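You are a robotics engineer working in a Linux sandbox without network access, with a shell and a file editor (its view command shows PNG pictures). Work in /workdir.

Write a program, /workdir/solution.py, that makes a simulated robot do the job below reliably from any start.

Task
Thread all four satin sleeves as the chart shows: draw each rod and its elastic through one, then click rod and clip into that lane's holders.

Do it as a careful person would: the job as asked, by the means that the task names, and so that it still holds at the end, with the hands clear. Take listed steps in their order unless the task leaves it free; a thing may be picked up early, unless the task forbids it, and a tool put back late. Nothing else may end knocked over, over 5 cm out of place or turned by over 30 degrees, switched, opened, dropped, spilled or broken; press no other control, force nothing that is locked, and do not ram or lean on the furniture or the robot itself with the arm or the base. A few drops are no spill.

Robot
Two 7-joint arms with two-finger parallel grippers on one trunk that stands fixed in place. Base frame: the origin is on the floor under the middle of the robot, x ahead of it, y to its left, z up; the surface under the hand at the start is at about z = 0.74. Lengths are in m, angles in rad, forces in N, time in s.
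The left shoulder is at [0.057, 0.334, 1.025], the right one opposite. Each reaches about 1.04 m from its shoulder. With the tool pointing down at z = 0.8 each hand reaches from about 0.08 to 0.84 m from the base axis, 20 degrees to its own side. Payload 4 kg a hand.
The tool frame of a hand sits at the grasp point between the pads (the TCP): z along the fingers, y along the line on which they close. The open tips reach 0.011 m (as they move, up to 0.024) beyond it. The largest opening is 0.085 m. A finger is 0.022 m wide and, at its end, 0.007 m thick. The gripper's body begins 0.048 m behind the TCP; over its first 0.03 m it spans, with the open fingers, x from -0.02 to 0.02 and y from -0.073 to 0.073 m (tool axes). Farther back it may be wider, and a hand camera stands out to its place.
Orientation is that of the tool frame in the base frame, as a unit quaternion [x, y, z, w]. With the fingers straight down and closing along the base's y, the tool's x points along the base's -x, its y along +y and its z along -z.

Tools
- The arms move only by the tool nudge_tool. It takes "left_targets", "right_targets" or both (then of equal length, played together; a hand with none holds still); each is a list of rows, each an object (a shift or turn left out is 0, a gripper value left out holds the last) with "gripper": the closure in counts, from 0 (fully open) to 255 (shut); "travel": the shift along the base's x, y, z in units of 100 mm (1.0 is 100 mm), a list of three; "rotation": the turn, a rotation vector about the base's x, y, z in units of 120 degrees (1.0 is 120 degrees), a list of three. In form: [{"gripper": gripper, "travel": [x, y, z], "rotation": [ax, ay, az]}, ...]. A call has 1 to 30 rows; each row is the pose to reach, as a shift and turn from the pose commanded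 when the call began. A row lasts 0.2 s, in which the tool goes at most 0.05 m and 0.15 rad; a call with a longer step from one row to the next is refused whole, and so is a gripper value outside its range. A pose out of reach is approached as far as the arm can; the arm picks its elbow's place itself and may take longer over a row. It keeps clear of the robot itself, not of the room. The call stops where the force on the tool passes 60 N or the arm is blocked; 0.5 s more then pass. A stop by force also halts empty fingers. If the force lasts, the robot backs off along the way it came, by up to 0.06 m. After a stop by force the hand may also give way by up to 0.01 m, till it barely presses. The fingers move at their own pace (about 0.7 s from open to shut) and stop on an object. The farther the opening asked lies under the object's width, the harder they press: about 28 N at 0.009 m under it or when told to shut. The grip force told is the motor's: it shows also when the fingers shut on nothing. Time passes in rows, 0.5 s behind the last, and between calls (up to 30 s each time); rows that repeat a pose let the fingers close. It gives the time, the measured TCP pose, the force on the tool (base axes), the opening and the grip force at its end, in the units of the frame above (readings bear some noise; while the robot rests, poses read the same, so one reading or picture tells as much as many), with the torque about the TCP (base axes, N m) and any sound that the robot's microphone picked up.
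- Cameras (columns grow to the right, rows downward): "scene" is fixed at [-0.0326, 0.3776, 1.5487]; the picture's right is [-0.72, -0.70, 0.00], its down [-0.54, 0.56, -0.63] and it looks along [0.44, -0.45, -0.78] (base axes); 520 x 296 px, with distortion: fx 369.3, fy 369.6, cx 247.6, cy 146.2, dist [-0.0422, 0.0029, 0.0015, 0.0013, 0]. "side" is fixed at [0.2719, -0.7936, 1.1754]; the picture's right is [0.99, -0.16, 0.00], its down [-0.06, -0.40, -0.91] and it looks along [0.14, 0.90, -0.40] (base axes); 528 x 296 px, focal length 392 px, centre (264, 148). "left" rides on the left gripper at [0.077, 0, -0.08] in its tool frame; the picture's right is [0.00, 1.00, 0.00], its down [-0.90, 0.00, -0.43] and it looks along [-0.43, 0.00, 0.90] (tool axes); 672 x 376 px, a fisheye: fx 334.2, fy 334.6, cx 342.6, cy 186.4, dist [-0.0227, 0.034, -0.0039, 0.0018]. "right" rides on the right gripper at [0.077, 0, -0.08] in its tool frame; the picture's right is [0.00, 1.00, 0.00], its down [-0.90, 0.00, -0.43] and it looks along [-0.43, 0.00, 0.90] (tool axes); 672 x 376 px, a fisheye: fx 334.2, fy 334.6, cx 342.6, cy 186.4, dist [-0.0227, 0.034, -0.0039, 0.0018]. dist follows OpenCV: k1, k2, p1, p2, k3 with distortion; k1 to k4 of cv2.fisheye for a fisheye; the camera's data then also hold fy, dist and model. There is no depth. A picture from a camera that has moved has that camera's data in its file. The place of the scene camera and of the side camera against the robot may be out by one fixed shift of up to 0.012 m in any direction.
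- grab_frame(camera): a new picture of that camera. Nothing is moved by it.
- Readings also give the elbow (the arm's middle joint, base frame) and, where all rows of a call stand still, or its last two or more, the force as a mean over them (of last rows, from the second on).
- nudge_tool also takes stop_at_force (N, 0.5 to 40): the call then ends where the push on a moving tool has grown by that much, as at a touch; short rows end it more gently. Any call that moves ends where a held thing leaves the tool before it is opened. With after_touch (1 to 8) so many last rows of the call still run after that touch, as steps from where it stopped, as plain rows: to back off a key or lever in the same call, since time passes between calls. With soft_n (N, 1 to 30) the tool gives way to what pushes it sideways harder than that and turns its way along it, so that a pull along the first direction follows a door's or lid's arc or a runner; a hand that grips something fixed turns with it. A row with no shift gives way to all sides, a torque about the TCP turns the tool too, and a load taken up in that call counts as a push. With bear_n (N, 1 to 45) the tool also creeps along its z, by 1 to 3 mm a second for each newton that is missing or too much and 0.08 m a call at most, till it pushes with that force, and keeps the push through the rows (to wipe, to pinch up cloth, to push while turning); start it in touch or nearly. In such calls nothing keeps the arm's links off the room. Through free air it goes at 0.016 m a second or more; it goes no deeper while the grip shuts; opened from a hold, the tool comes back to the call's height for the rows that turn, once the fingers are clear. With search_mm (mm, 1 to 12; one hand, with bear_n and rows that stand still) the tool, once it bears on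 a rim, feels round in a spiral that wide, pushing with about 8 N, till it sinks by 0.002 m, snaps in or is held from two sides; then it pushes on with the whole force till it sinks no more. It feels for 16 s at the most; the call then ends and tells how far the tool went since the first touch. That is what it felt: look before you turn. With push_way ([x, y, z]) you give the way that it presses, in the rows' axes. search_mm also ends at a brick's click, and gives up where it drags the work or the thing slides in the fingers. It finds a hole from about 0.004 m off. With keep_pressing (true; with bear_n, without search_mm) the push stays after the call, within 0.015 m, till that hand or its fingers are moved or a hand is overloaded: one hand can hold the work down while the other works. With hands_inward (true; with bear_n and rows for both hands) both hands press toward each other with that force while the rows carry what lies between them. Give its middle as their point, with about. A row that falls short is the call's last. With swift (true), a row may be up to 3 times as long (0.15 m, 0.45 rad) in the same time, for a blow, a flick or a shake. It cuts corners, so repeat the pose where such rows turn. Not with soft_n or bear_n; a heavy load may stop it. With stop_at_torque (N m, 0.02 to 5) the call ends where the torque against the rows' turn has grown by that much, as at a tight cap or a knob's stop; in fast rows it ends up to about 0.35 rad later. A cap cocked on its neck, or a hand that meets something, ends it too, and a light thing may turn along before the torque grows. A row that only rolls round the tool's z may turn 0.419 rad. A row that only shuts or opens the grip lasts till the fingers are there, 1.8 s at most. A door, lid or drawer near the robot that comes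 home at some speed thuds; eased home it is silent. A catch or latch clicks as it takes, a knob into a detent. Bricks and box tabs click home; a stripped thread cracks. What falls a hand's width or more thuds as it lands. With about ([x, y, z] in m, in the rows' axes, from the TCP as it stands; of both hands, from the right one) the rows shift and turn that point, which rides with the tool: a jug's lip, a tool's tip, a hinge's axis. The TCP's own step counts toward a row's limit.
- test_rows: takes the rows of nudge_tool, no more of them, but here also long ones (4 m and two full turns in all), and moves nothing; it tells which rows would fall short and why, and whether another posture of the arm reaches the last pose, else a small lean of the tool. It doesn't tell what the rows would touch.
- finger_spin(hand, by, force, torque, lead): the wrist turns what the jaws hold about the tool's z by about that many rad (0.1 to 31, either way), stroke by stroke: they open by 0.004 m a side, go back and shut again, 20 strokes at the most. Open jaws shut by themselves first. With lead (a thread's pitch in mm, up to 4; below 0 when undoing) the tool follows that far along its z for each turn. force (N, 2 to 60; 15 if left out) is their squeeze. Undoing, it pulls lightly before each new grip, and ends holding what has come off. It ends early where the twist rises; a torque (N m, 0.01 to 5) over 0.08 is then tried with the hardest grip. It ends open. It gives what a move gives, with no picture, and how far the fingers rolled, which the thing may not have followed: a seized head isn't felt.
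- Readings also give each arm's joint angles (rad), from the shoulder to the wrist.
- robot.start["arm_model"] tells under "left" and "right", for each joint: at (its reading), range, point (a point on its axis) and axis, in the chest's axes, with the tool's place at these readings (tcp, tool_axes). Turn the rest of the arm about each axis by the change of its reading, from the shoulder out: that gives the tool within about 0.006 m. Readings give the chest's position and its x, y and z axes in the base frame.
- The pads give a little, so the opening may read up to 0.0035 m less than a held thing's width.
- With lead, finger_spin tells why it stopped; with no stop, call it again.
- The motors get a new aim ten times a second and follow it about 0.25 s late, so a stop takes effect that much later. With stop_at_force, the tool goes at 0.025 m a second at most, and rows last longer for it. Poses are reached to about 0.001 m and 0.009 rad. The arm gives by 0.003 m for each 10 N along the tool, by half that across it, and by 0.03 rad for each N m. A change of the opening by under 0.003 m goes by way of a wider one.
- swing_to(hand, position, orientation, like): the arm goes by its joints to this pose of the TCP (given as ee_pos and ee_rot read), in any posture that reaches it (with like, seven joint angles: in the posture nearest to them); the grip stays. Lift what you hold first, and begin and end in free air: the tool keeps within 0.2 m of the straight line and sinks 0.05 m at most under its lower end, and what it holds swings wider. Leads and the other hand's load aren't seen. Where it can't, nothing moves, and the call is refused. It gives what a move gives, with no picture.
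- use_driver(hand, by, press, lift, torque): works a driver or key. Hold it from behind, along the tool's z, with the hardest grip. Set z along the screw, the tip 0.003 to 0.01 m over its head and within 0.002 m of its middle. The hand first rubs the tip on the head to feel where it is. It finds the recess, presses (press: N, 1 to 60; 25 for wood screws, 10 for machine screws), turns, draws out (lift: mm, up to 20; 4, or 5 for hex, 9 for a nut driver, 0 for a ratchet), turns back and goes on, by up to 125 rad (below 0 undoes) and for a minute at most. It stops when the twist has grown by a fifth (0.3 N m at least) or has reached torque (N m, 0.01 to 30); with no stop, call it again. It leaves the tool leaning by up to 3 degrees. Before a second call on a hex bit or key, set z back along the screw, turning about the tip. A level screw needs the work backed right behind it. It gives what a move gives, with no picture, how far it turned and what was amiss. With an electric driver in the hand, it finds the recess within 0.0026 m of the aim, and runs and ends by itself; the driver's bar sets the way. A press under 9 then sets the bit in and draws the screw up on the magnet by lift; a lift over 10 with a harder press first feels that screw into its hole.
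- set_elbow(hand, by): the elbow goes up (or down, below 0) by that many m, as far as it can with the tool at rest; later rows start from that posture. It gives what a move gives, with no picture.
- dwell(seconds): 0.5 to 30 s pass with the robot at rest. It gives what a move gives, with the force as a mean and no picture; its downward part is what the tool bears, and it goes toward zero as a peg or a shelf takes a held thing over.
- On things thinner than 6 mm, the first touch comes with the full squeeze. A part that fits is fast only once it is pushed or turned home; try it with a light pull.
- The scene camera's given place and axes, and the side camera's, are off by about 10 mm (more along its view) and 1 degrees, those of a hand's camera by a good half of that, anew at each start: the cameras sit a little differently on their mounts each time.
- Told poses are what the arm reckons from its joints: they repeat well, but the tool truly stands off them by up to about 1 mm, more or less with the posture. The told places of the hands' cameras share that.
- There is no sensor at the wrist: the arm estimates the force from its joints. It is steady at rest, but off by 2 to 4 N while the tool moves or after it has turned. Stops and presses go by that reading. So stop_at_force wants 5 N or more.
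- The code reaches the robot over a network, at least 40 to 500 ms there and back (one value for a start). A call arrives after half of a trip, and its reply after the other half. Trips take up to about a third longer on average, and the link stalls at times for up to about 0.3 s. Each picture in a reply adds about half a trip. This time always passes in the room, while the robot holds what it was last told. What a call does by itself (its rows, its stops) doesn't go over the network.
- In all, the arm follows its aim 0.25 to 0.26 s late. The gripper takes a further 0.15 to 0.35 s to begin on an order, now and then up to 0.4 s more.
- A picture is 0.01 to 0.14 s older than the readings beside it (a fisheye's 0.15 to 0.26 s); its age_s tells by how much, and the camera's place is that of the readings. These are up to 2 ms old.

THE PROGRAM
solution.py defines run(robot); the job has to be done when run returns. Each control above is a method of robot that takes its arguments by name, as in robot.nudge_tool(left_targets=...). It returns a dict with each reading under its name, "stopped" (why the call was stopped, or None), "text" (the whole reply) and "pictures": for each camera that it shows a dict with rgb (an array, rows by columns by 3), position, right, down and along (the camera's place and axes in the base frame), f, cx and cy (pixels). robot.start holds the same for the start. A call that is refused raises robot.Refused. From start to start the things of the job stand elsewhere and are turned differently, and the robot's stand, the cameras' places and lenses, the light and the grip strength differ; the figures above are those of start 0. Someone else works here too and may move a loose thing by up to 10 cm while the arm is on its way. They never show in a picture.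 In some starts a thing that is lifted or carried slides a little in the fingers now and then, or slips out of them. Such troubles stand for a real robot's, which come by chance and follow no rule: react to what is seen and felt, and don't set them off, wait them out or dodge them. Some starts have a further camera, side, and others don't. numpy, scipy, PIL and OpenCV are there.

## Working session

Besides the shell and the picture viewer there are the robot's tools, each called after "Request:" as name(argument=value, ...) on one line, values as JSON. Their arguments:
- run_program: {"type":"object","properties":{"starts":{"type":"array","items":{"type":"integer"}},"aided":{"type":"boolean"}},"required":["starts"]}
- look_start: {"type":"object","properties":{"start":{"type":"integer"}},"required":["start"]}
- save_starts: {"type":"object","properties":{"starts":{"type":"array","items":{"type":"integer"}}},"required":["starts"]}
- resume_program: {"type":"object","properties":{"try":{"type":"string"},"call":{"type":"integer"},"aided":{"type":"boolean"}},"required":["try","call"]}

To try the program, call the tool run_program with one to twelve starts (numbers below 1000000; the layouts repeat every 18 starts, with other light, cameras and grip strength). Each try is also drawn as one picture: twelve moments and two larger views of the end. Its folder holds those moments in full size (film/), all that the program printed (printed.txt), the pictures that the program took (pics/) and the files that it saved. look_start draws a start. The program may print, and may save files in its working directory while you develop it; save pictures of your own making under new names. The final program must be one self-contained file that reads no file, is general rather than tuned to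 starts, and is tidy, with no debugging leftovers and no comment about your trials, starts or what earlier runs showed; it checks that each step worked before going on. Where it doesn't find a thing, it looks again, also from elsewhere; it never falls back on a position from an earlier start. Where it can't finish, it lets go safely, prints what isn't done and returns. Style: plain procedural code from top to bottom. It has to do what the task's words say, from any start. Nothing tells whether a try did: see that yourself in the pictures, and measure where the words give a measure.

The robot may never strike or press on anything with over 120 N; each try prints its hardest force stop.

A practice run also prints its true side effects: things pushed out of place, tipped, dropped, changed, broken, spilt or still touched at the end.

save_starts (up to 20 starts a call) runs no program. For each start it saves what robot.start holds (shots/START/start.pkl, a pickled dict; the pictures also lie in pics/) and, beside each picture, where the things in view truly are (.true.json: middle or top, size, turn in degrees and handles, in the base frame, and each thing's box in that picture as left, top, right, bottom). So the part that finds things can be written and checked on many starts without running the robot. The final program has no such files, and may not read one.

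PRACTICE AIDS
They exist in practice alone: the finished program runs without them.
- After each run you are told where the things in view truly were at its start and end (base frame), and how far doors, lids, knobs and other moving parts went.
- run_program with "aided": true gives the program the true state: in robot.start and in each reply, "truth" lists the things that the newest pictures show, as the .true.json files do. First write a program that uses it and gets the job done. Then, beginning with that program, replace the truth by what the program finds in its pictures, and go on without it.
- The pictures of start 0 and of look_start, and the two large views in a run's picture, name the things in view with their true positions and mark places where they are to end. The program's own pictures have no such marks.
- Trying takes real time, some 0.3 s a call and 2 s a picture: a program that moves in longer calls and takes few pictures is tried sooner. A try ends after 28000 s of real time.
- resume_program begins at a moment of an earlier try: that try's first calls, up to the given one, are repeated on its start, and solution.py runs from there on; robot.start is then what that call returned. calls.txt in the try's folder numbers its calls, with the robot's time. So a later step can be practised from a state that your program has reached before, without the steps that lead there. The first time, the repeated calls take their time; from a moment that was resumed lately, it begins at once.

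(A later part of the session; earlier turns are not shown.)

```bash
cd /workdir; cat src/j_finish.py
```

```text
# ---------------------------------------------------------------- steps 2 and 3: draw through and click home

UPPER_GRIP, LOWER_GRIP = np.array([0.033, 0, 0.035]), np.array([0.044, 0, 0.001])
LIFT_W, CARRY_W, HOVER_V = 0.045, 0.026, TRAY_V - 0.0122


def seated_clip(cell, lane, shift=(0, 0, 0)):
    """The origin and axes of a clip in the lane's tray, or shifted from there in the jig frame."""
    place = np.array([LANE_U[lane] + TRAY_DU, HOVER_V, TRAY_FLOOR_W]) + shift
    return to_base(cell.jig, place), turn_z(cell.jig[3] + np.pi / 2)


def inspect_clip(cell):
    """Find the lane's clip from close by, near where it was last known to be."""
    for height, within in ((0.11, 0.04), (0.2, 0.13)):
        u, v, _ = to_jig(cell.jig, cell.clip_place)
        places = [(np.clip(u + side, -0.15, 0.15), v + 0.01, height) for side in (-0.04, 0.04)]
        clip = find_clip(look_from(cell, "left", [over(cell, "left", place) for place in places], 0.085), cell.jig,
                         to_base(cell.jig, (u, v, 0.01)), within)
        if clip:
            cell.clip_place = clip.middle
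            return clip if height < 0.15 else inspect_clip(cell)
    raise Mishap("the clip isn't to be seen")


def measure_held_clip(cell):
    """See how the clip sits in the left hand. Returns the view."""
    view = look(cell, "left")
    clip = refit_clip([view], *held_frame(cell, "left"))
    if not is_clip(clip):
        raise Mishap("the clip isn't in the hand as it should be")
    cell.grip["left"] = grip_on(cell.pose["left"], clip.origin, clip.axes)
    return view


def grip_handle(cell, clip, pose):
    """Come along the fingers to this pose, and grip the clip's handle there."""
    back = -orientation(pose).apply([0, 0, 1])
    travel(cell, "left", shifted(pose, back * 0.04 + [0, 0, 0.03]), 0.03)
    go(cell, {"left": shifted(pose, back * 0.04)}, hold=1)
    check = refit_clip([look(cell, "left")], clip.origin, clip.axes)
    if not is_clip(check) or np.linalg.norm((check.middle - clip.middle)[:2]) > 0.006:
        raise Mishap("the clip has been moved")
    go(cell, {"left": pose}, step=0.005, stop_at_force=7)
    if not 0.009 < set_fingers(cell, "left", 0) < 0.016:
        raise Mishap("the fingers didn't close on the clip's handle")
    cell.grip["left"] = grip_on(cell.pose["left"], clip.origin, clip.axes)


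def push_clip_over(cell, clip):
    """Tip a clip that stands on its side or on its handles over onto its base."""
    way = -unit(clip.axes[:, 2] * [1, 1, 0])
    corners = clip.origin + CLIP_CORNERS @ clip.axes.T
    top = corners[corners[:, 2] > corners[:, 2].max() - 0.012]
    touch = np.array([*clip.middle[:2], top[:, 2].max() - 0.008]) + way * ((top - clip.middle) @ way).min()
    yaw = fitting_yaw("left", touch, np.arctan2(way[1], way[0]) + np.pi)
    start, end = (upright(cell, "left", touch + way * (reach - 0.011), yaw, TIP_REACH)
                  for reach in (-0.014, 0.034 if clip.axes[2, 0] < -0.7 else 0.024))
    travel(cell, "left", shifted(start, [0, 0, 0.05]), 0)
    go(cell, {"left": start}, step=0.01, stop_at_force=7)
    go(cell, {"left": end}, step=0.005, stop_at_force=7)
    cell.clip_place = clip.middle + way * 0.025


def turn_clip_over(cell, clip):
    """Take an overturned clip by its raised handle, turn it past its mouth and let it sink onto its base.

    Where the hand has no room to slant, the clip is only set straight, for the next attempt.
    """
    handle = clip.origin + clip.axes @ LOWER_GRIP
    heading = np.arctan2(-clip.axes[1, 0], -clip.axes[0, 0])
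    choices = ((True, 1.0, False, 0.62), (False, 0.5, True, 1.12), (True, 0, True, 0), (False, 0, False, 0))
    for camera_ahead, pitch, then_ahead, then_pitch in choices:
        pose = slanting("left", handle, heading, pitch, camera_ahead, 0.014)
        if is_easy(cell, "left", pose):
            break
    grip_handle(cell, clip, pose)
    u, v, _ = to_jig(cell.jig, handle)
    place = to_base(cell.jig, (np.clip(u, 0.36 - cell.jig[0], 0.1), np.clip(v, 0.15, 0.29), 0.09))
    above = slanting("left", place, cell.jig[3] - np.pi / 2, then_pitch, then_ahead, 0.014)
    go(cell, {"left": shifted(pose, [0, 0, place[2] - handle[2]])}, step=0.015)
    swivel(cell, "left", above, step=0.015)
    origin, axes = held_frame(cell, "left")
    drop = (origin + CLIP_CORNERS @ axes.T)[:, 2].min() - cell.jig[2] - 0.001
    move(cell, {"left": shifted(above, [0, 0, -drop])}, step=0.006, stop_at_force=6)
    cell.clip_place, cell.grip["left"] = held_frame(cell, "left")[0], None
    set_fingers(cell, "left", 0.035)
    go(cell, {"left": shifted(cell.pose["left"], -orientation(above).apply([0, 0, 0.04]))}, step=0.015)


def take_clip(cell, lane):
    """Bring the clip onto its base and grip its upper handle, with the tool leant as it has to be over the tray."""
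    for _ in range(6):
        clip = inspect_clip(cell)
        if clip.axes[2, 2] > 0.8:
            break
        if clip.axes[2, 2] < -0.55:
            turn_clip_over(cell, clip)
        else:
            push_clip_over(cell, clip)
    else:
        raise Mishap("the clip won't lie on its base")
    origin, axes = seated_clip(cell, lane)
    at_tray = upright(cell, "left", origin + axes @ UPPER_GRIP, cell.jig[3] + WORK_YAW["left"], 0.014)
    pose = carrying(grip_on(at_tray, origin, axes), "left", clip.origin, clip.axes)
    grip_handle(cell, clip, pose)
    go(cell, {"left": shifted(pose, [0, 0, cell.jig[2] + LIFT_W - clip.origin[2]])}, step=0.01, hold=1)
    measure_held_clip(cell)


def take_nose(cell, lane):
    """Grip the rod near its nose at the far end of the tube."""
    u = LANE_U[lane]
    views = look_from(cell, "right", [over(cell, "right", (u + side, -0.125, 0.11)) for side in (0.04, -0.045)], 0.085)
    check_jig(cell, views)
    rod = find_nose(views, cell.jig, lane)
    if rod is None:
        raise Mishap("the rod's nose isn't to be seen")
    out = TUBE_END_V - to_jig(cell.jig, rod.nose)[1]
    grip_rod(cell, "right", rod, ROD_LENGTH - np.clip(out - 0.0155, 0.002, 0.045))


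def draw_through(cell, lane):
    """Pull the rod out to its holder while the clip follows to its tray, with the elastic kept off the board."""
    u, final_v = LANE_U[lane], HOLDER_V + ROD_LENGTH / 2
    mouth = to_base(cell.jig, (u, TUBE_MOUTH_V, TUBE_W))
    tail_v = to_jig(cell.jig, held_frame(cell, "right")[0])[1]
    go(cell, {"right": rod_pose(cell, "right", (u, tail_v, TUBE_W - 0.001))}, step=0.01)
    origin = held_frame(cell, "left")[0]
    stations = [(origin, seated_clip(cell, lane)[1])]
    if to_jig(cell.jig, origin)[1] > HOVER_V + 0.08:
        stations.append(seated_clip(cell, lane, (0, 0.08, LIFT_W - 0.008 - TRAY_FLOOR_W)))
    for origin, axes in stations + [seated_clip(cell, lane, (0, 0, CARRY_W - TRAY_FLOOR_W))]:
        taut_v = TUBE_MOUTH_V - CORD_LENGTH + np.linalg.norm(origin - mouth)
        tail_v = max(min(tail_v, taut_v + 0.012), final_v)
        go(cell, {"left": carrying(cell.grip["left"], "left", origin, axes), "right": rod_pose(cell, "right", (u, tail_v, TUBE_W - 0.001))},
           step=0.012, hold=1)


def clicked(cell):
    return "snap" in cell.sounds or "click" in cell.sounds


def press_home(cell, hand, poses):
    """Go down through the poses till something clicks, and tell whether it did."""
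    for pose in poses:
        stop = move(cell, {hand: pose}, step=0.002, hold=1, stop_at_force=10)
        if clicked(cell) or stop:
            break
    return clicked(cell)


def press_rod(cell, lane):
    """Press the held rod into its holder till it clicks."""
    u, tail_v = LANE_U[lane], HOLDER_V + ROD_LENGTH / 2
    for along in (0, 0.003, -0.003):
        go(cell, {"right": rod_pose(cell, "right", (u, tail_v + along, HOLDER_TOP_W + 0.007))}, step=0.01)
        poses = [rod_pose(cell, "right", (u, tail_v + along, HOLDER_SEAT_W - depth)) for depth in (0.001, 0.0035, 0.006, 0.008)]
        if press_home(cell, "right", poses):
            cell.grip["right"], cell.stage = None, "done"
            set_fingers(cell, "right", 0.02)
            return rise(cell, "right")
    raise Mishap("the rod doesn't click into its holder")


def press_clip(cell, lane):
    """Press the held clip into its tray till it clicks."""
    for aside, along in ((0, 0), (0.0012, 0), (-0.0012, 0), (0, 0.002), (0, -0.002)):
        go(cell, {"left": carrying(cell.grip["left"], "left", *seated_clip(cell, lane, (0, 0, 0.012)))}, step=0.01, hold=1)
        check_jig(cell, [measure_held_clip(cell)])
        go(cell, {"left": carrying(cell.grip["left"], "left", *seated_clip(cell, lane, (aside, along, 0.008)))}, step=0.01, hold=1)
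        poses = [carrying(cell.grip["left"], "left", *seated_clip(cell, lane, (aside, along, -depth))) for depth in (0.001, 0.003, 0.005)]
        if press_home(cell, "left", poses):
            cell.grip["left"], cell.stage = None, "clipped"
            set_fingers(cell, "left", 0.025)
            return rise(cell, "left")
    raise Mishap("the clip doesn't click into its tray")


def recover(cell):
    """After a mishap: free and raise the hands that hold nothing."""
    for hand in HANDS:
        if cell.grip[hand] is not None and cell.reading[hand + "_width"] < 0.002:
            if hand == "left" and cell.stage != "loose":
                cell.clip_place = held_frame(cell, hand)[0]
            cell.grip[hand] = None
        if cell.grip[hand] is None:
            set_fingers(cell, hand, max(0.02, cell.reading[hand + "_width"] + 0.004) if cell.reading[hand + "_width"] < 0.03 else cell.reading[hand + "_width"])
            rise(cell, hand)


def put_down(cell, hand):
    """Set down what the hand holds, and let go of it."""
    if cell.grip[hand] is not None:
        place = held_frame(cell, hand)[0]
        if hand == "left" and cell.stage == "loose":
            move(cell, {hand: rod_pose(cell, hand, (0, 0.33, 0.08))}, step=0.02)
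        else:
            cell.clip_place = place if hand == "left" else cell.clip_place
        drop = held_frame(cell, hand)[0][2] - cell.jig[2] - ROD_RADIUS
        move(cell, {hand: shifted(cell.pose[hand], [0, 0, -drop])}, step=0.005, stop_at_force=6)
        cell.grip[hand] = None
        set_fingers(cell, hand, 0.025)
    rise(cell, hand)


def thread_lane(cell, lane, count):
    cell.stage, cell.failed_grips = "loose", []
    for _ in range(8):
        try:
            if cell.jig_lost:
                for hand in HANDS:
                    put_down(cell, hand)
                locate_jig(cell)
                cell.jig_lost = False
            if cell.stage == "loose":
                put_down(cell, "left")
                feed_rod(cell, lane, count)
            if cell.stage == "fed" and cell.grip["left"] is None:
                take_clip(cell, lane)
            if cell.grip["right"] is None:
                take_nose(cell, lane)
            if cell.stage == "fed":
                draw_through(cell, lane)
                press_clip(cell, lane)
            press_rod(cell, lane)
            return True
        except Mishap as mishap:
            print(f"{LANE_COLOURS[lane]} lane: {mishap}")
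            recover(cell)
    return False


def run(robot):
    cell = SimpleNamespace(robot=robot, reading=robot.start, jig=None, jig_lost=False, sounds="",
                           pose={hand: measured_pose(robot.start, hand) for hand in HANDS},
                           errors={hand: np.zeros(6) for hand in HANDS}, tint={hand: 0.0 for hand in HANDS},
                           grip={hand: None for hand in HANDS})
    calibrate(cell)
    for count, lane in zip((4, 3, 2, 1), (3, 2, 1, 0)):
        if not thread_lane(cell, lane, count):
            print(f"not done: {LANE_COLOURS[lane]} lane")
            break
    for hand in HANDS:
        put_down(cell, hand)
        park(cell, hand)
```

```bash
cd /workdir; cat src/b_camera.py src/e_rod.py src/h_survey.py
```

```text
# ---------------------------------------------------------------- hand cameras

def unit(vector):
    return vector / np.maximum(np.linalg.norm(vector, axis=-1, keepdims=True), 1e-12)


def make_view(picture, hand, reading):
    """A hand camera's picture with its told place and the mask of what the fingers leave free."""
    left, _, right = np.linalg.svd(np.array([picture["right"], picture["down"], picture["along"]], float).T)
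    view = {"rgb": picture["rgb"], "hand": hand, "told_place": np.array(picture["position"], float),
            "told_axes": left @ right, "focal": np.array([picture["f"], picture["fy"]]),
            "centre": np.array([picture["cx"], picture["cy"]]), "dist": np.array(picture["dist"], float),
            "tcp": np.array(reading[hand + "_ee_pos"], float),
            "tool": Rotation.from_quat(reading[hand + "_ee_rot"]).as_matrix(),
            "width": reading[hand + "_width"]}
    view["log"] = np.log(cv2.GaussianBlur(view["rgb"].astype(np.float32), (0, 0), 0.7) + 8)
    return view


def mount(view, error):
    """Correct the view's place by the camera's mounting error (shift and turn in its own axes)."""
    view["place"] = view["told_place"] + view["told_axes"] @ error[:3]
    view["axes"] = view["told_axes"] @ Rotation.from_rotvec(error[3:]).as_matrix()
    return view


def lens_stretch(view, angle):
    k, square = view["dist"], angle * angle
    return 1 + square * (k[0] + square * (k[1] + square * (k[2] + square * k[3])))


def project(view, points):
    local = (points - view["place"]) @ view["axes"]
    radius = np.maximum(np.hypot(local[..., 0], local[..., 1]), 1e-9)
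    angle = np.minimum(np.arctan2(radius, local[..., 2]), 1.6)
    return local[..., :2] * (angle * lens_stretch(view, angle) / radius)[..., None] * view["focal"] + view["centre"]


def rays(view, pixels):
    flat = (pixels - view["centre"]) / view["focal"]
    angle = radius = np.maximum(np.hypot(flat[..., 0], flat[..., 1]), 1e-9)
    for _ in range(6):
        angle = radius / lens_stretch(view, angle)
    local = np.concatenate([flat * (np.sin(angle) / radius)[..., None], np.cos(angle)[..., None]], -1)
    return local @ view["axes"].T


def sample(image, pixels, outside=0.0):
    """Bilinear values of an image at an array of (column, row) places."""
    flat = np.asarray(pixels, np.float32).reshape(-1, 2)
    count = len(flat)
    flat = np.concatenate([flat, np.zeros((1024 - count % 1024, 2), np.float32)]).reshape(-1, 1024, 2)
    values = cv2.remap(image, flat, None, cv2.INTER_LINEAR, borderValue=[outside] * 3)
    return values.reshape((-1,) + image.shape[2:])[:count].reshape(np.shape(pixels)[:-1] + image.shape[2:])


def disc(radius):
    return cv2.getStructuringElement(cv2.MORPH_ELLIPSE, (2 * radius + 1, 2 * radius + 1))


def box(x0, x1, y0, y1, z0, z1):
    return np.array(list(itertools.product((x0, x1), (y0, y1), (z0, z1))), float)


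def finger_parts(width):
    """Convex hulls round pads, finger backs and links, in the tool frame."""
    half = width / 2
    tip = 0.011 + 0.013 * np.sqrt(max(0.0, 1 - (width / 0.086) ** 2))
    parts = []
    for side in (-1, 1):
        pad = box(-0.012, 0.012, half - 0.001, half + 0.009, tip - 0.038, tip + 0.001)
        back = np.vstack([box(-0.009, 0.009, half, half + 0.012, tip - 0.012, tip - 0.010),
                          box(-0.009, 0.009, half, half + 0.018, tip - 0.045, tip - 0.035)])
        links = np.vstack([box(-0.020, 0.020, half + 0.001, half + 0.033, tip - 0.050, tip - 0.038),
                           box(-0.020, 0.020, 0.008, 0.073, -0.095, -0.075)])
        parts += [part * [1, side, 1] for part in (pad, back, links)]
    return parts


def outline(view, corners):
    """The picture polygon of a convex body."""
    first, second = np.triu_indices(len(corners), 1)
    points = np.vstack([corners[first] + (corners[second] - corners[first]) * t for t in np.linspace(0, 1, 5)])
    return cv2.convexHull(np.round(np.clip(project(view, points), -4000, 4000)).astype(np.int32))


def free_mask(view, margin=2):
    """1 where the picture shows the room, 0 on the fingers, the border and the lens's dark corners."""
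    height, width = view["rgb"].shape[:2]
    columns, rows = np.meshgrid(np.arange(width), np.arange(height))
    radius = np.hypot((columns - view["centre"][0]) / view["focal"][0], (rows - view["centre"][1]) / view["focal"][1])
    mask = (radius < 1.04).astype(np.uint8)
    for part in finger_parts(view["width"]):
        cv2.fillConvexPoly(mask, outline(view, part @ view["tool"].T + view["tcp"]), 0)
    kernel = np.ones((2 * margin + 1, 2 * margin + 1), np.uint8)
    return cv2.erode(mask, kernel, borderValue=0).astype(np.float32)



# ---------------------------------------------------------------- plan views and the rods
# A rod is known by its two ends, the tail (with the eye and the elastic) and the nose.

PLAN_STEP, PLAN_HALF, PLAN_Z = 0.001, 400, TABLE_Z + BOARD_THICK + 0.004


def make_plan(view):
    """The view laid flat on the board's plane, with maps of thin metal, elastic and dark bodies."""
    if "plan" not in view:
        along = view["axes"][:, 2]
        middle = view["place"] + along * (PLAN_Z - view["place"][2]) / min(along[2], -0.5)
        steps = np.arange(-PLAN_HALF, PLAN_HALF + 1) * PLAN_STEP
        points = np.stack(np.meshgrid(middle[0] + steps, middle[1] + steps, [PLAN_Z]), -1)[:, :, 0]
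        pixels = project(view, points)
        sharp = np.linalg.norm(np.gradient(pixels, axis=0), axis=2) + np.linalg.norm(np.gradient(pixels, axis=1), axis=2)
        free = (sample(view["free"], pixels) > 0.99) & (sharp > 0.9)
        log, blue = sample(view["log"], pixels), sample(view["blue"], pixels)
        bright = log.mean(2)
        usual_bright = cv2.medianBlur(np.clip(bright * 70 - 140, 0, 255).astype(np.uint8), 19) / 70 + 2
        usual_blue = cv2.medianBlur(np.clip(blue * 100 + 128, 0, 255).astype(np.uint8), 19) / 100 - 1.28
        warm = np.clip(-usual_blue / 0.15 - 0.7, 0, 1)
        metal = warm * (blue - usual_blue - 0.05) / 0.3 + (1 - warm) * (np.abs(bright - usual_bright) - 0.02) / 0.16
        cord = sample(view["cord"], pixels)
        metal = np.clip(metal, 0, 1) * (1 - cv2.dilate(cord, disc(1)))
        level = np.percentile(log.max(2)[free], 60)
        shade = level - cv2.morphologyEx(log.max(2), cv2.MORPH_OPEN, disc(2))
        dark = (shade > 0.6) & (blue < 0.3) & (blue > np.where(shade > 0.9, -0.5, -0.3))
        dark = cv2.morphologyEx(dark.astype(np.uint8), cv2.MORPH_OPEN, disc(4))
        view["plan"] = SimpleNamespace(
            place=view["place"], middle=middle, points=points, dark=dark * free, cord=cord * free,
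            ground=np.dstack([usual_bright, usual_blue, free]).astype(np.float32),
            maps=np.dstack([cv2.GaussianBlur(metal, (0, 0), 1), cv2.GaussianBlur(cv2.dilate(cord, disc(1)), (0, 0), 1.5),
                            free]).astype(np.float32))
    return view["plan"]


def plan_pixels(plan, points):
    scale = (plan.place[2] - PLAN_Z) / (plan.place[2] - points[..., 2:])
    return (plan.place[:2] + (points[..., :2] - plan.place[:2]) * scale - plan.middle[:2]) / PLAN_STEP + PLAN_HALF


def rod_scores(plans, tails, ways):
    """For many rods, given by tail and direction, how well the shaft and how well the ends match."""
    across = unit(np.cross(ways, [0, 0, 1]))[:, None]
    sums = np.zeros((6, len(tails)))

    def read(image, plan, reaches, aside=0.0):
        return sample(image, plan_pixels(plan, tails[:, None] + ways[:, None] * reaches[:, None] + aside * across))

    shaft = np.linspace(0.012, ROD_LENGTH - 0.004, 16)
    for plan in plans:
        on, left, right = (read(plan.maps, plan, shaft, aside) for aside in (0, -0.007, 0.007))
        grounds = read(plan.ground, plan, shaft, -0.008) - read(plan.ground, plan, shaft, 0.008)
        edge = np.clip(np.abs(grounds[..., :2]).sum(2) / 0.3 - 0.3, 0, 1)
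        seen = on[..., 2] * left[..., 2] * right[..., 2]
        sums[0] += (seen * (on[..., 0] - 0.4 * (left[..., 0] + right[..., 0]) - 0.6 * edge - 0.2 * on[..., 1])).sum(1)
        sums[1] += seen.sum(1)
        tail = read(plan.maps, plan, np.array([-0.02, -0.012, -0.005, -0.002, 0.005, 0.01, 0.016]))
        ring = sum(read(plan.maps, plan, np.array([0.005]), aside)[:, 0, 0] for aside in (-0.003, 0.003))
        seen = tail[..., 2].min(1)
        sums[2] += seen * (tail[..., 1] @ [0, 0, 0.3, 0.5, -0.2, -0.2, -0.1] + 0.4 * ring
                           + tail[..., 0] @ [-0.3, -0.3, 0, 0, -0.6, 0.2, 0.3])
        sums[3] += seen
        nose = read(plan.maps, plan, ROD_LENGTH + np.array([-0.006, -0.002, 0.002, 0.006, 0.014, 0.022]))
        seen = nose[..., 2].min(1)
        sums[4] += seen * (nose[..., 0] @ [0.5, 0.5, -0.3, -0.3, -0.2, -0.2])
        sums[5] += seen
    return sums[0] / (sums[1] + 4), 0.6 * sums[2] / (sums[3] + 0.3) + 0.4 * sums[4] / (sums[5] + 0.3)


def rod_match(plans, tails, ways):
    shaft, ends = rod_scores(plans, tails, ways)
    return shaft + 0.4 * ends - 0.5 * np.abs(ways[:, 2])


def refine_rod(plans, tails, ways):
    """The best rod near these guesses."""
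    for stage, (keep, spread) in enumerate(((6, 0.004), (4, 0.003), (2, 0.002), (8, 0.002), (4, 0.002), (2, 0.001), (2, 0.0005))):
        if stage == 3:
            best = rod_match(plans, tails, ways).argmax()
            slid = tails[best] + np.arange(-0.06, 0.06, 0.002)[:, None] * ways[best]
            tails, ways = np.vstack([slid, slid + ways[best] * ROD_LENGTH]), np.repeat([ways[best], -ways[best]], len(slid), 0)
        best = np.argsort(-rod_match(plans, tails, ways))[:keep]
        noise = RANDOM.normal(size=(2, keep, 120, 3)) * RANDOM.uniform(0.1, 1, (keep, 120, 1)) * spread
        noise[:, :, 0] = 0
        middles = (tails + ways * ROD_LENGTH / 2)[best, None] + noise[0]
        ways = unit(ways[best, None] + noise[1] * 10).reshape(-1, 3)
        tails = middles.reshape(-1, 3) - ways * ROD_LENGTH / 2
    best = rod_match(plans, tails, ways).argmax()
    shaft, ends = rod_scores(plans, tails[best, None], ways[best, None])
    return SimpleNamespace(tail=tails[best], way=ways[best], nose=tails[best] + ways[best] * ROD_LENGTH,
                           shaft=shaft[0], ends=ends[0])


def gap_to_rod(points, rod):
    """The level distance of points from a rod."""
    reach = np.clip((points - rod.tail) @ rod.way, 0, ROD_LENGTH)
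    return np.linalg.norm((points - rod.tail - reach[..., None] * rod.way)[..., :2], axis=-1)


def find_rods(views):
    """All rods in the views, best match first. Each starts where an elastic does."""
    plans, guesses = [make_plan(view) for view in views], []
    angles = np.radians(np.arange(0, 360, 2.0))
    fan = np.stack([np.cos(angles), np.sin(angles), 0 * angles], 1)
    for plan in plans:
        near_metal = cv2.dilate(plan.maps[..., 0], disc(9)) > 0.5
        starts = plan.points[::2, ::2][((plan.cord > 0.5) & near_metal)[::2, ::2]]
        starts = starts[RANDOM.permutation(len(starts))[:1200]]
        tails, ways = np.repeat(starts, len(fan), 0), np.tile(fan, (len(starts), 1))
        quick = sample(plan.maps[..., 0].copy(), plan_pixels(plan, tails[:, None] + ways[:, None] * np.linspace(0.02, 0.14, 7)[:, None]))
        best = np.argsort(-quick.mean(1))[:8000]
        tails, ways = tails[best], ways[best]
        scores = rod_match([plan], tails, ways)
        while len(scores) and scores.max() > 0.35:
            best = scores.argmax()
            guesses.append((scores[best], plan, tails[best], ways[best]))
            offsets = tails + ways * ROD_LENGTH / 2 - tails[best] - ways[best] * ROD_LENGTH / 2
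            scores[(np.linalg.norm(offsets, axis=1) < 0.03) & (ways @ ways[best] > 0.97)] = 0
    rods = []
    for _, plan, tail, way in sorted(guesses, key=lambda guess: -guess[0])[:24]:
        heights = TABLE_Z + np.arange(0.0025, 0.04, 0.003)
        tails = plan.place + (tail - plan.place) * ((plan.place[2] - heights) / (plan.place[2] - PLAN_Z))[:, None]
        rods.append(refine_rod(plans, tails, np.tile(way, (len(tails), 1))))
    found = []
    for rod in sorted(rods, key=lambda rod: -rod.shaft - rod.ends):
        shaft = np.linspace(rod.tail, rod.nose, 10)
        if rod.shaft > 0.3 and rod.ends > 0.25 and all(np.mean(gap_to_rod(shaft, other) < 0.004) < 0.35 for other in found):
            found.append(rod)
    return found


def cord_on_rod(views, rod):
    """Whether an elastic lies across the rod's shaft."""
    shaft = rod.tail + np.arange(0.02, ROD_LENGTH - 0.004, 0.002)[:, None] * rod.way
    maps = np.array([sample(view["plan"].maps, plan_pixels(view["plan"], shaft)) for view in views])
    return np.max((maps[..., 1] * maps[..., 2]).sum(0) / (maps[..., 2].sum(0) + 0.2)) > 0.55


def find_nose(views, jig, lane):
    """The rod that sticks out of the tube's far end, or None."""
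    exit_place = np.array([LANE_U[lane], TUBE_END_V, TUBE_REST_W])
    lengths, sides = (grid.ravel() for grid in np.meshgrid(np.arange(0.012, ROD_LENGTH, 0.0005), np.linspace(-0.06, 0.06, 7)))
    droops = np.where(lengths > ROD_LENGTH / 2, -0.15, 0)
    ways = unit(np.stack([sides, -np.ones_like(sides), droops], 1)) @ turn_z(jig[3]).T
    noses = to_base(jig, exit_place) + ways * lengths[:, None]
    shafts = noses[:, None] - ways[:, None] * (np.linspace(0.05, 0.8, 8) * lengths[:, None])[..., None]
    tips = noses[:, None] + ways[:, None] * np.array([-0.004, -0.0015, 0.0015, 0.004])[:, None]
    scores = np.zeros(len(noses))
    for view in views:
        plan = make_plan(view)
        scores += sample(plan.maps, plan_pixels(plan, shafts))[..., 0].mean(1) / len(views)
        scores += sample(plan.maps, plan_pixels(plan, tips))[..., 0] @ [0.5, 0.5, -0.5, -0.5] / len(views)
    best = (scores - np.abs(sides)).argmax()
    if scores[best] < 0.8:
        return None
    return SimpleNamespace(nose=noses[best], way=ways[best], tail=noses[best] - ways[best] * ROD_LENGTH, shaft=scores[best])


def dark_points(view, jig):
    """The places in the plan that show a dark body, but for the chart's foot."""
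    plan = make_plan(view)
    points = plan.points[plan.dark > 0]
    u, v, _ = to_jig(jig, points).T
    return points[(u < BOARD_HALF[0] - 0.004) | (v > 0.3)]


def floor_under(jig, place):
    """The height of the board or of the table under a place."""
    return jig[2] if np.all(np.abs(to_jig(jig, place)[:2]) < BOARD_HALF + 0.012) else TABLE_Z


def find_clip(views, jig, near, within):
    """The clip whose dark body is nearest to a place, or None."""
    spots = [dark_points(view, jig) for view in views]
    for _ in range(3):
        sights = []
        for number, (view, points) in enumerate(zip(views, spots)):
            place = view["place"]
            distances = np.linalg.norm(points - place - (near - place) * (place[2] - PLAN_Z) / (place[2] - near[2]), axis=1)
            if len(points) and distances.min() < within:
                spot = points[distances.argmin()]
                for _ in range(5):
                    spot = points[np.linalg.norm(points - spot, axis=1) < 0.03].mean(0)
                spots[number] = points[np.linalg.norm(points - spot, axis=1) > 0.03]
                sights.append((place, spot))
        if not sights:
            break
        clip = fit_clip(views, sights, floor_under(jig, sights[0][1]))
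        if is_clip(clip):
            return clip
    return None


# ---------------------------------------------------------------- knowing where the jig stands

LOOK_OUTS = ({"left": (0.33, 0.22, 1.08), "right": (0.33, -0.2, 1.08)},
             {"left": (0.42, 0.10, 1.12), "right": (0.42, -0.34, 1.12)},
             {"left": (0.32, 0.36, 1.12), "right": (0.32, -0.08, 1.12)})
CALIBRATION_POSES = ({"left": ((-0.03, 0.30, 0.22), 180), "right": ((-0.02, -0.2, 0.18), -180)},
                     {"left": ((0.0, 0.22, 0.2), 30), "right": ((0.0, -0.22, 0.18), -30)},
                     {"left": ((0.0, 0.16, 0.27), 90), "right": ((0.0, -0.2, 0.25), -90)},
                     {"left": ((0.0, 0.13, 0.11), 90), "right": ((0.0, -0.18, 0.11), -90)})
PARKING = {"left": (0.0, 0.28, 0.18), "right": (0.0, -0.29, 0.15)}


def locate_jig(cell):
    """Find the jig from high above, wherever it stands. Returns the views that showed it."""
    for places in LOOK_OUTS:
        for hand in HANDS:
            move(cell, {hand: shifted(cell.pose[hand], [0, 0, max(0, 0.97 - cell.pose[hand][2])])})
        move(cell, {hand: np.array([*places[hand], near_angle(0, cell.pose[hand][3]), 0, 0]) for hand in HANDS}, hold=2)
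        for hand in HANDS:
            take_posture(cell, hand)
        move(cell, dict(cell.pose))
        views = [look(cell, hand) for hand in HANDS]
        jig = find_jig(views)
        if jig is not None:
            jig, errors, share = fit_jig(views, jig, cell.errors, (12, 6, 3), True)
            if share > 0.5 and abs(jig[2] - TABLE_Z - BOARD_THICK) < 0.003:
                cell.jig = jig
                return views, errors
    raise Mishap("the jig isn't to be seen")


def calibrate(cell):
    """Find the jig, and from several views of it how the hand cameras sit and what tint they have."""
    views, cell.errors = locate_jig(cell)
    for poses in CALIBRATION_POSES:
        go(cell, {hand: over(cell, hand, place, np.radians(yaw)) for hand, (place, yaw) in poses.items()}, hold=2)
        for hand in HANDS:
            raise_elbow(cell, hand)
        views += [look(cell, hand) for hand in HANDS]
    jig, errors, share = fit_jig(views, cell.jig, {hand: np.zeros(6) for hand in HANDS}, (6, 3, 2), True)
    if share < 0.7:
        raise Mishap("the views of the jig don't agree")
    cell.jig, cell.errors = jig, errors
    cell.tint = {view["hand"]: camera_tint(view, jig) for view in views}


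def check_jig(cell, views):
    """Refresh the jig's pose from views of it; it is loose, and may have been shifted."""
    jig, _, share = fit_jig(views, cell.jig, cell.errors, (6, 3, 2), False)
    if share < 0.45:
        cell.jig_lost = True
        raise Mishap("the jig has moved")
    cell.jig = jig


def park(cell, hand):
    travel(cell, hand, over(cell, hand, PARKING[hand]), 0.085)
```

```bash
cd /workdir; cat dev/x_press.py dev/x_stub.py dev/trace.py dev/build.sh dev/lg.sh dev/stub.py; ls runs; ls start0/pics
```

```text
def run(robot):
    cell = resume_cell(robot); lane = 3
    u, tail_v = LANE_U[lane], HOLDER_V + ROD_LENGTH / 2
    def state(tag):
        T = [t for t in _things(cell.robot.grab_frame(camera='right')) if t['name'] == 'jig rod']
        t = min(T, key=lambda t: np.linalg.norm(to_jig(cell.jig, t['centre'])[:2] - [u, HOLDER_V])); say('W', tag, J(t['centre']), t['yaw'], t['tilt'], t['size'])
        return to_jig(cell.jig, t['centre']), t['tilt']
    def tool(v, w, roll, dip=0):
        pose = np.array([*to_base(cell.jig, (u + 0.0007, v, w)), cell.jig[3] - np.pi / 2, -dip, -roll])
        return shifted(pose, -orientation(pose).apply([0, 0, 0.0157]))
    def take(v, roll):
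        travel(cell, 'right', shifted(tool(v, 0.018, roll), [0, 0, 0.04]), 0.012)
        go(cell, {'right': tool(v, 0.018, roll)}, step=0.006, stop_at_force=8); set_fingers(cell, 'right', 0)
    def press():
        place = to_base(cell.jig, (u, HOLDER_V, HOLDER_SEAT_W + ROD_RADIUS))
        pose = upright(cell, 'right', place, fitting_yaw('right', place, cell.jig[3] - np.pi), 0.0224)
        travel(cell, 'right', shifted(pose, [0, 0, 0.02]), 0.042)
        move(cell, {'right': shifted(pose, [0, 0, -0.004])}, step=0.004, hold=1, stop_at_force=12)
        done = clicked(cell); rise(cell, 'right')
        return done
    c, tilt = state('free')
    v = -0.218
    take(v + c[1] - HOLDER_V, 0)
    for d in (15, 22, 28, 33, 38, 42):
        r = np.radians(d)
        go(cell, {'right': tool(v, 0.023, r, 0.025)}, step=0.004)
        got = press_home(cell, 'right', [tool(v, 0.018 - k, r, 0.025) for k in (0.0, 0.002, 0.0035)])
        state('inhand %d %s' % (d, got))
        if got: break
    if not got:
        go(cell, {'right': tool(v, 0.0185, r)}, step=0.004); set_fingers(cell, 'right', 0.012); rise(cell, 'right')
        state('released'); state('pressed %s' % press()); take(v, r)
    go(cell, {'right': tool(v, 0.025, r)}, step=0.002)
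    go(cell, {'right': tool(v, 0.018, r)}, step=0.004) if 0 else None
    v = -0.208
    for k in range(7):
        r = 0.72
        go(cell, {'right': tool(v if k else -0.218, 0.023, r)}, step=0.004)
        if k: state('held')
        move(cell, {'right': tool(v if k else -0.218, 0.0175 if k else 0.0205, r)}, step=0.004); set_fingers(cell, 'right', 0.011)
        go(cell, {'right': tool(v, 0.03, r)}, step=0.01)
        c, tilt = state('gaited')
        if tilt > 170: break
        swivel(cell, 'right', tool(v + c[1] - HOLDER_V, 0.03, -0.03)); go(cell, {'right': tool(v + c[1] - HOLDER_V, 0.018, -0.03)}, step=0.006); set_fingers(cell, 'right', 0)
        state('gripped'); go(cell, {'right': tool(v, 0.023, 0)}, step=0.002)
    state('pressed %s' % press())

STUBS = {185.3: ([0.4182693019510846, -0.14507795201020635, 0.7520520469526394, -0.00022704416944782952], {'left': [-0.002378743718642318, -0.008419223789241431, 0.005040445887611303, -0.010362323262562975, -0.00411065663132822, -0.0018336047162627774], 'right': [-0.0034471515111097937, -0.0030167019301983785, -0.004694130879657448, -0.00248299317378548, -0.001431433534471713, 0.014361604220494319]}, {'left': -0.10524827241897583, 'right': -0.056588947772979736}), 202.4: ([0.3720997076488417, -0.2371670721140617, 0.7521007209462292, 0.014211120853756339], {'left': [0.004640329895076641, -0.00014939328410526687, -0.002235442112027601, -0.0006580129098229189, 0.006864665775370151, -0.0018080927204439058], 'right': [0.0012142939947790096, -0.004256898961443804, 0.009707421088047254, 0.0010440756843708696, 0.0024641733378069765, 0.0013596595813679638]}, {'left': -0.16273003816604614, 'right': -0.1411626935005188})}
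def resume_cell(robot):
    jig, errors, tint = STUBS[min(STUBS, key=lambda t: abs(t - robot.start['time_s']))]
    cell = SimpleNamespace(robot=robot, reading=robot.start, jig=np.array(jig), jig_lost=False, sounds="", failed_grips=[], stage='loose',
                           pose={hand: measured_pose(robot.start, hand) for hand in HANDS},
                           errors={h: np.array(e) for h, e in errors.items()}, tint=tint, grip={hand: None for hand in HANDS})
    TRACE['cell'] = cell
    return cell



# ---- development tracing (not part of the final program)
import pickle, time, builtins, functools
_play = play
_log = open('log.txt', 'w')
def say(*a):
    builtins.print(*a, file=_log, flush=True)
def print(*a):
    say('PRINT', *a); builtins.print(*a)
TRACE = {'n': 0, 'cell': None, 'truth': None}
def _things(reply):
    t = reply.get('truth'); return t['things'] if isinstance(t, dict) else t
def mm(p): return (np.asarray(p) * 1000).round(1).tolist()
def J(p): return mm(to_jig(TRACE['cell'].jig, p))
def play(cell, paths, openings=None, **options):
    TRACE['cell'] = cell
    out = _play(cell, paths, openings, **options)
    o = cell.reading
    extra = [l for l in o['text'].split('\n') if not l.startswith(('left_', 'right_', 'chest', 'time_s')) and 'allow a turn' not in l]
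    for h in paths:
        p = np.array(o[h + '_ee_pos'])
        say('   .', o['time_s'], h[0], J(p) if cell.jig is not None else p, np.degrees(cell.pose[h][3:]).round(0).tolist(), 'F', o[h + '_ft_force'], 'w', o[h + '_width'], 'e', round(to_jig(cell.jig, o[h + '_elbow'])[1], 2) if cell.jig is not None else 0, out or '', extra or '')
    return out
def look(cell, hand):
    reply = cell.robot.grab_frame(camera=hand)
    view = mount(make_view(reply["pictures"][hand], hand, cell.reading), cell.errors[hand])
    view['truth'] = _things(reply); view['id'] = TRACE['n']
    if view['truth']: TRACE['truth'] = view['truth']
    d = {k: v for k, v in view.items() if k not in ('log', 'free')}; d['jig'] = cell.jig; d['errors'] = cell.errors; d['time'] = cell.reading['time_s']; d['tint'] = cell.tint[hand]
    pickle.dump(d, open('v%03d.pkl' % TRACE['n'], 'wb'))
    say('   . view', TRACE['n'], hand)
    TRACE['n'] += 1
    view["free"] = free_mask(view)
    return view if cell.jig is None else mark_colours(view, cell.jig, cell.tint[hand])
def _near(name, p):
    T = [t for t in TRACE['truth'] or [] if t['name'] == name]
    return min(T, key=lambda t: np.linalg.norm(np.array(t['centre']) - p)) if T else None
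def _show(x):
    if isinstance(x, (list, tuple)): return '[' + ', '.join(s for s in map(_show, x) if s) + ']'
    if isinstance(x, dict): return ''
    if isinstance(x, SimpleNamespace) and hasattr(x, 'nose'):
        c = (x.tail + x.nose) / 2; t = _near('jig rod', c)
        s = 'rod %s>%s %.2f %.2f' % (J(x.tail), J(x.nose), x.shaft, getattr(x, 'ends', 0))
        return s + (' err %s yaw %.1f' % (mm(c - t['centre']), near_angle(np.arctan2(x.way[1], x.way[0]) - np.radians(t['yaw']), 0) * 57.3) if t else '')
    if isinstance(x, SimpleNamespace) and hasattr(x, 'wires'):
        c = x.origin + x.axes @ [0.0255, 0, 0.0195]; t = _near('stop clip', c)
        s = 'clip %s yaw %.0f tilt %.0f sc %.2f %.2f' % (J(x.origin), np.degrees(np.arctan2(-x.axes[1, 0], -x.axes[0, 0])), np.degrees(np.arccos(x.axes[2, 2])), x.outline, x.wires)
        return s + (' err %s true %s %s' % (mm(c - t['centre']), t['yaw'], t['tilt']) if t else '')
    return str(np.round(x, 4).tolist()) if isinstance(x, (float, np.ndarray, np.floating)) else str(x)
def _wrap(name, show):
    f = globals()[name]
    def g(*a, **k):
        if not show: say('>', name, *[_show(x) for x in a[1:] if isinstance(x, (int, float, tuple))])
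        out = f(*a, **k)
        if show: say('  =', name, _show(out if name != 'fit_jig' else (mm(out[0]), out[2])))
        return out
    globals()[name] = g
for _n in ('find_rods', 'inspect_rod', 'fit_clip', 'refit_clip', 'find_nose', 'landing_place', 'clear_reach', 'fit_jig', 'cord_on_rod'): _wrap(_n, True)
for _n in ('feed_rod', 'grip_rod', 'land_clip', 'push_clip_over', 'turn_clip_over', 'push_rod_in', 'take_clip', 'take_nose', 'draw_through', 'press_rod', 'press_clip', 'recover'): _wrap(_n, False)
#!/bin/bash
# build.sh main.py : development build with tracing
cd /workdir; cat src/[a-y]_*.py dev/trace.py "$@" > solution.py; python -c "import ast;ast.parse(open('/workdir/solution.py').read())"
#!/bin/bash
# lg.sh run [start] : condensed log
for f in /workdir/runs/$1_start${2:-*}/log.txt; do echo "== $f"; grep -v '^   \. [0-9]' $f | grep -v '\. view\|cord_on_rod\|find_rods\|clear_reach\|landing_place' | cut -c1-${W:-150}; done
"""stub.py run_dir... : prints a resume_cell(robot) with the calibration of these runs (chosen by the start's time)"""
import sys,pickle,glob
import numpy as np
out={}
for a in sys.argv[1:]:
    r,call=a.split(':')
    t=float([l for l in open(r+'/calls.txt') if l.split()[0]==call][0].split()[1])
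    V=[pickle.load(open(f,'rb')) for f in sorted(glob.glob(r+'/v*.pkl'))]
    V=[v for v in V if v['time']<=t+0.01]
    tint={v['hand']:v['tint'] for v in V[10:]}; tint.setdefault('right',tint['left'])
    out[t]=(V[-1]['jig'].tolist(),{h:e.tolist() for h,e in V[-1]['errors'].items()},tint)
print('''
STUBS = %r
def resume_cell(robot):
    jig, errors, tint = STUBS[min(STUBS, key=lambda t: abs(t - robot.start['time_s']))]
    cell = SimpleNamespace(robot=robot, reading=robot.start, jig=np.array(jig), jig_lost=False, sounds="", failed_grips=[], stage='loose',
                           pose={hand: measured_pose(robot.start, hand) for hand in HANDS},
                           errors={h: np.array(e) for h, e in errors.items()}, tint=tint, grip={hand: None for hand in HANDS})
    TRACE['cell'] = cell
    return cell
''' % out)
002_start14
003_start0
004_start0
005_start0
006_start0
007_start0
008_start0
009_start14
009_start2
009_start8
010_start0
010_start1
010_start10
010_start11
010_start12
010_start15
010_start3
010_start4
010_start5
010_start6
010_start7
010_start9
011_start1
011_start10
011_start13
011_start16
011_start17
011_start3
011_start5
011_start6
012_start0
012_start10
012_start16
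013_start1
013_start4
014_start0
015_start0
015_start7
016_start0
016_start7
016_start9
017_start0
018_start0
019_start0
020_start0
021_start0
022_start0
022_start2
022_start3
023_start0
024_start2
025_start0
026_start0
000_left.json
000_left.png
000_right.json
000_right.png
000_scene.json
000_scene.png
000_side.json
000_side.png
```

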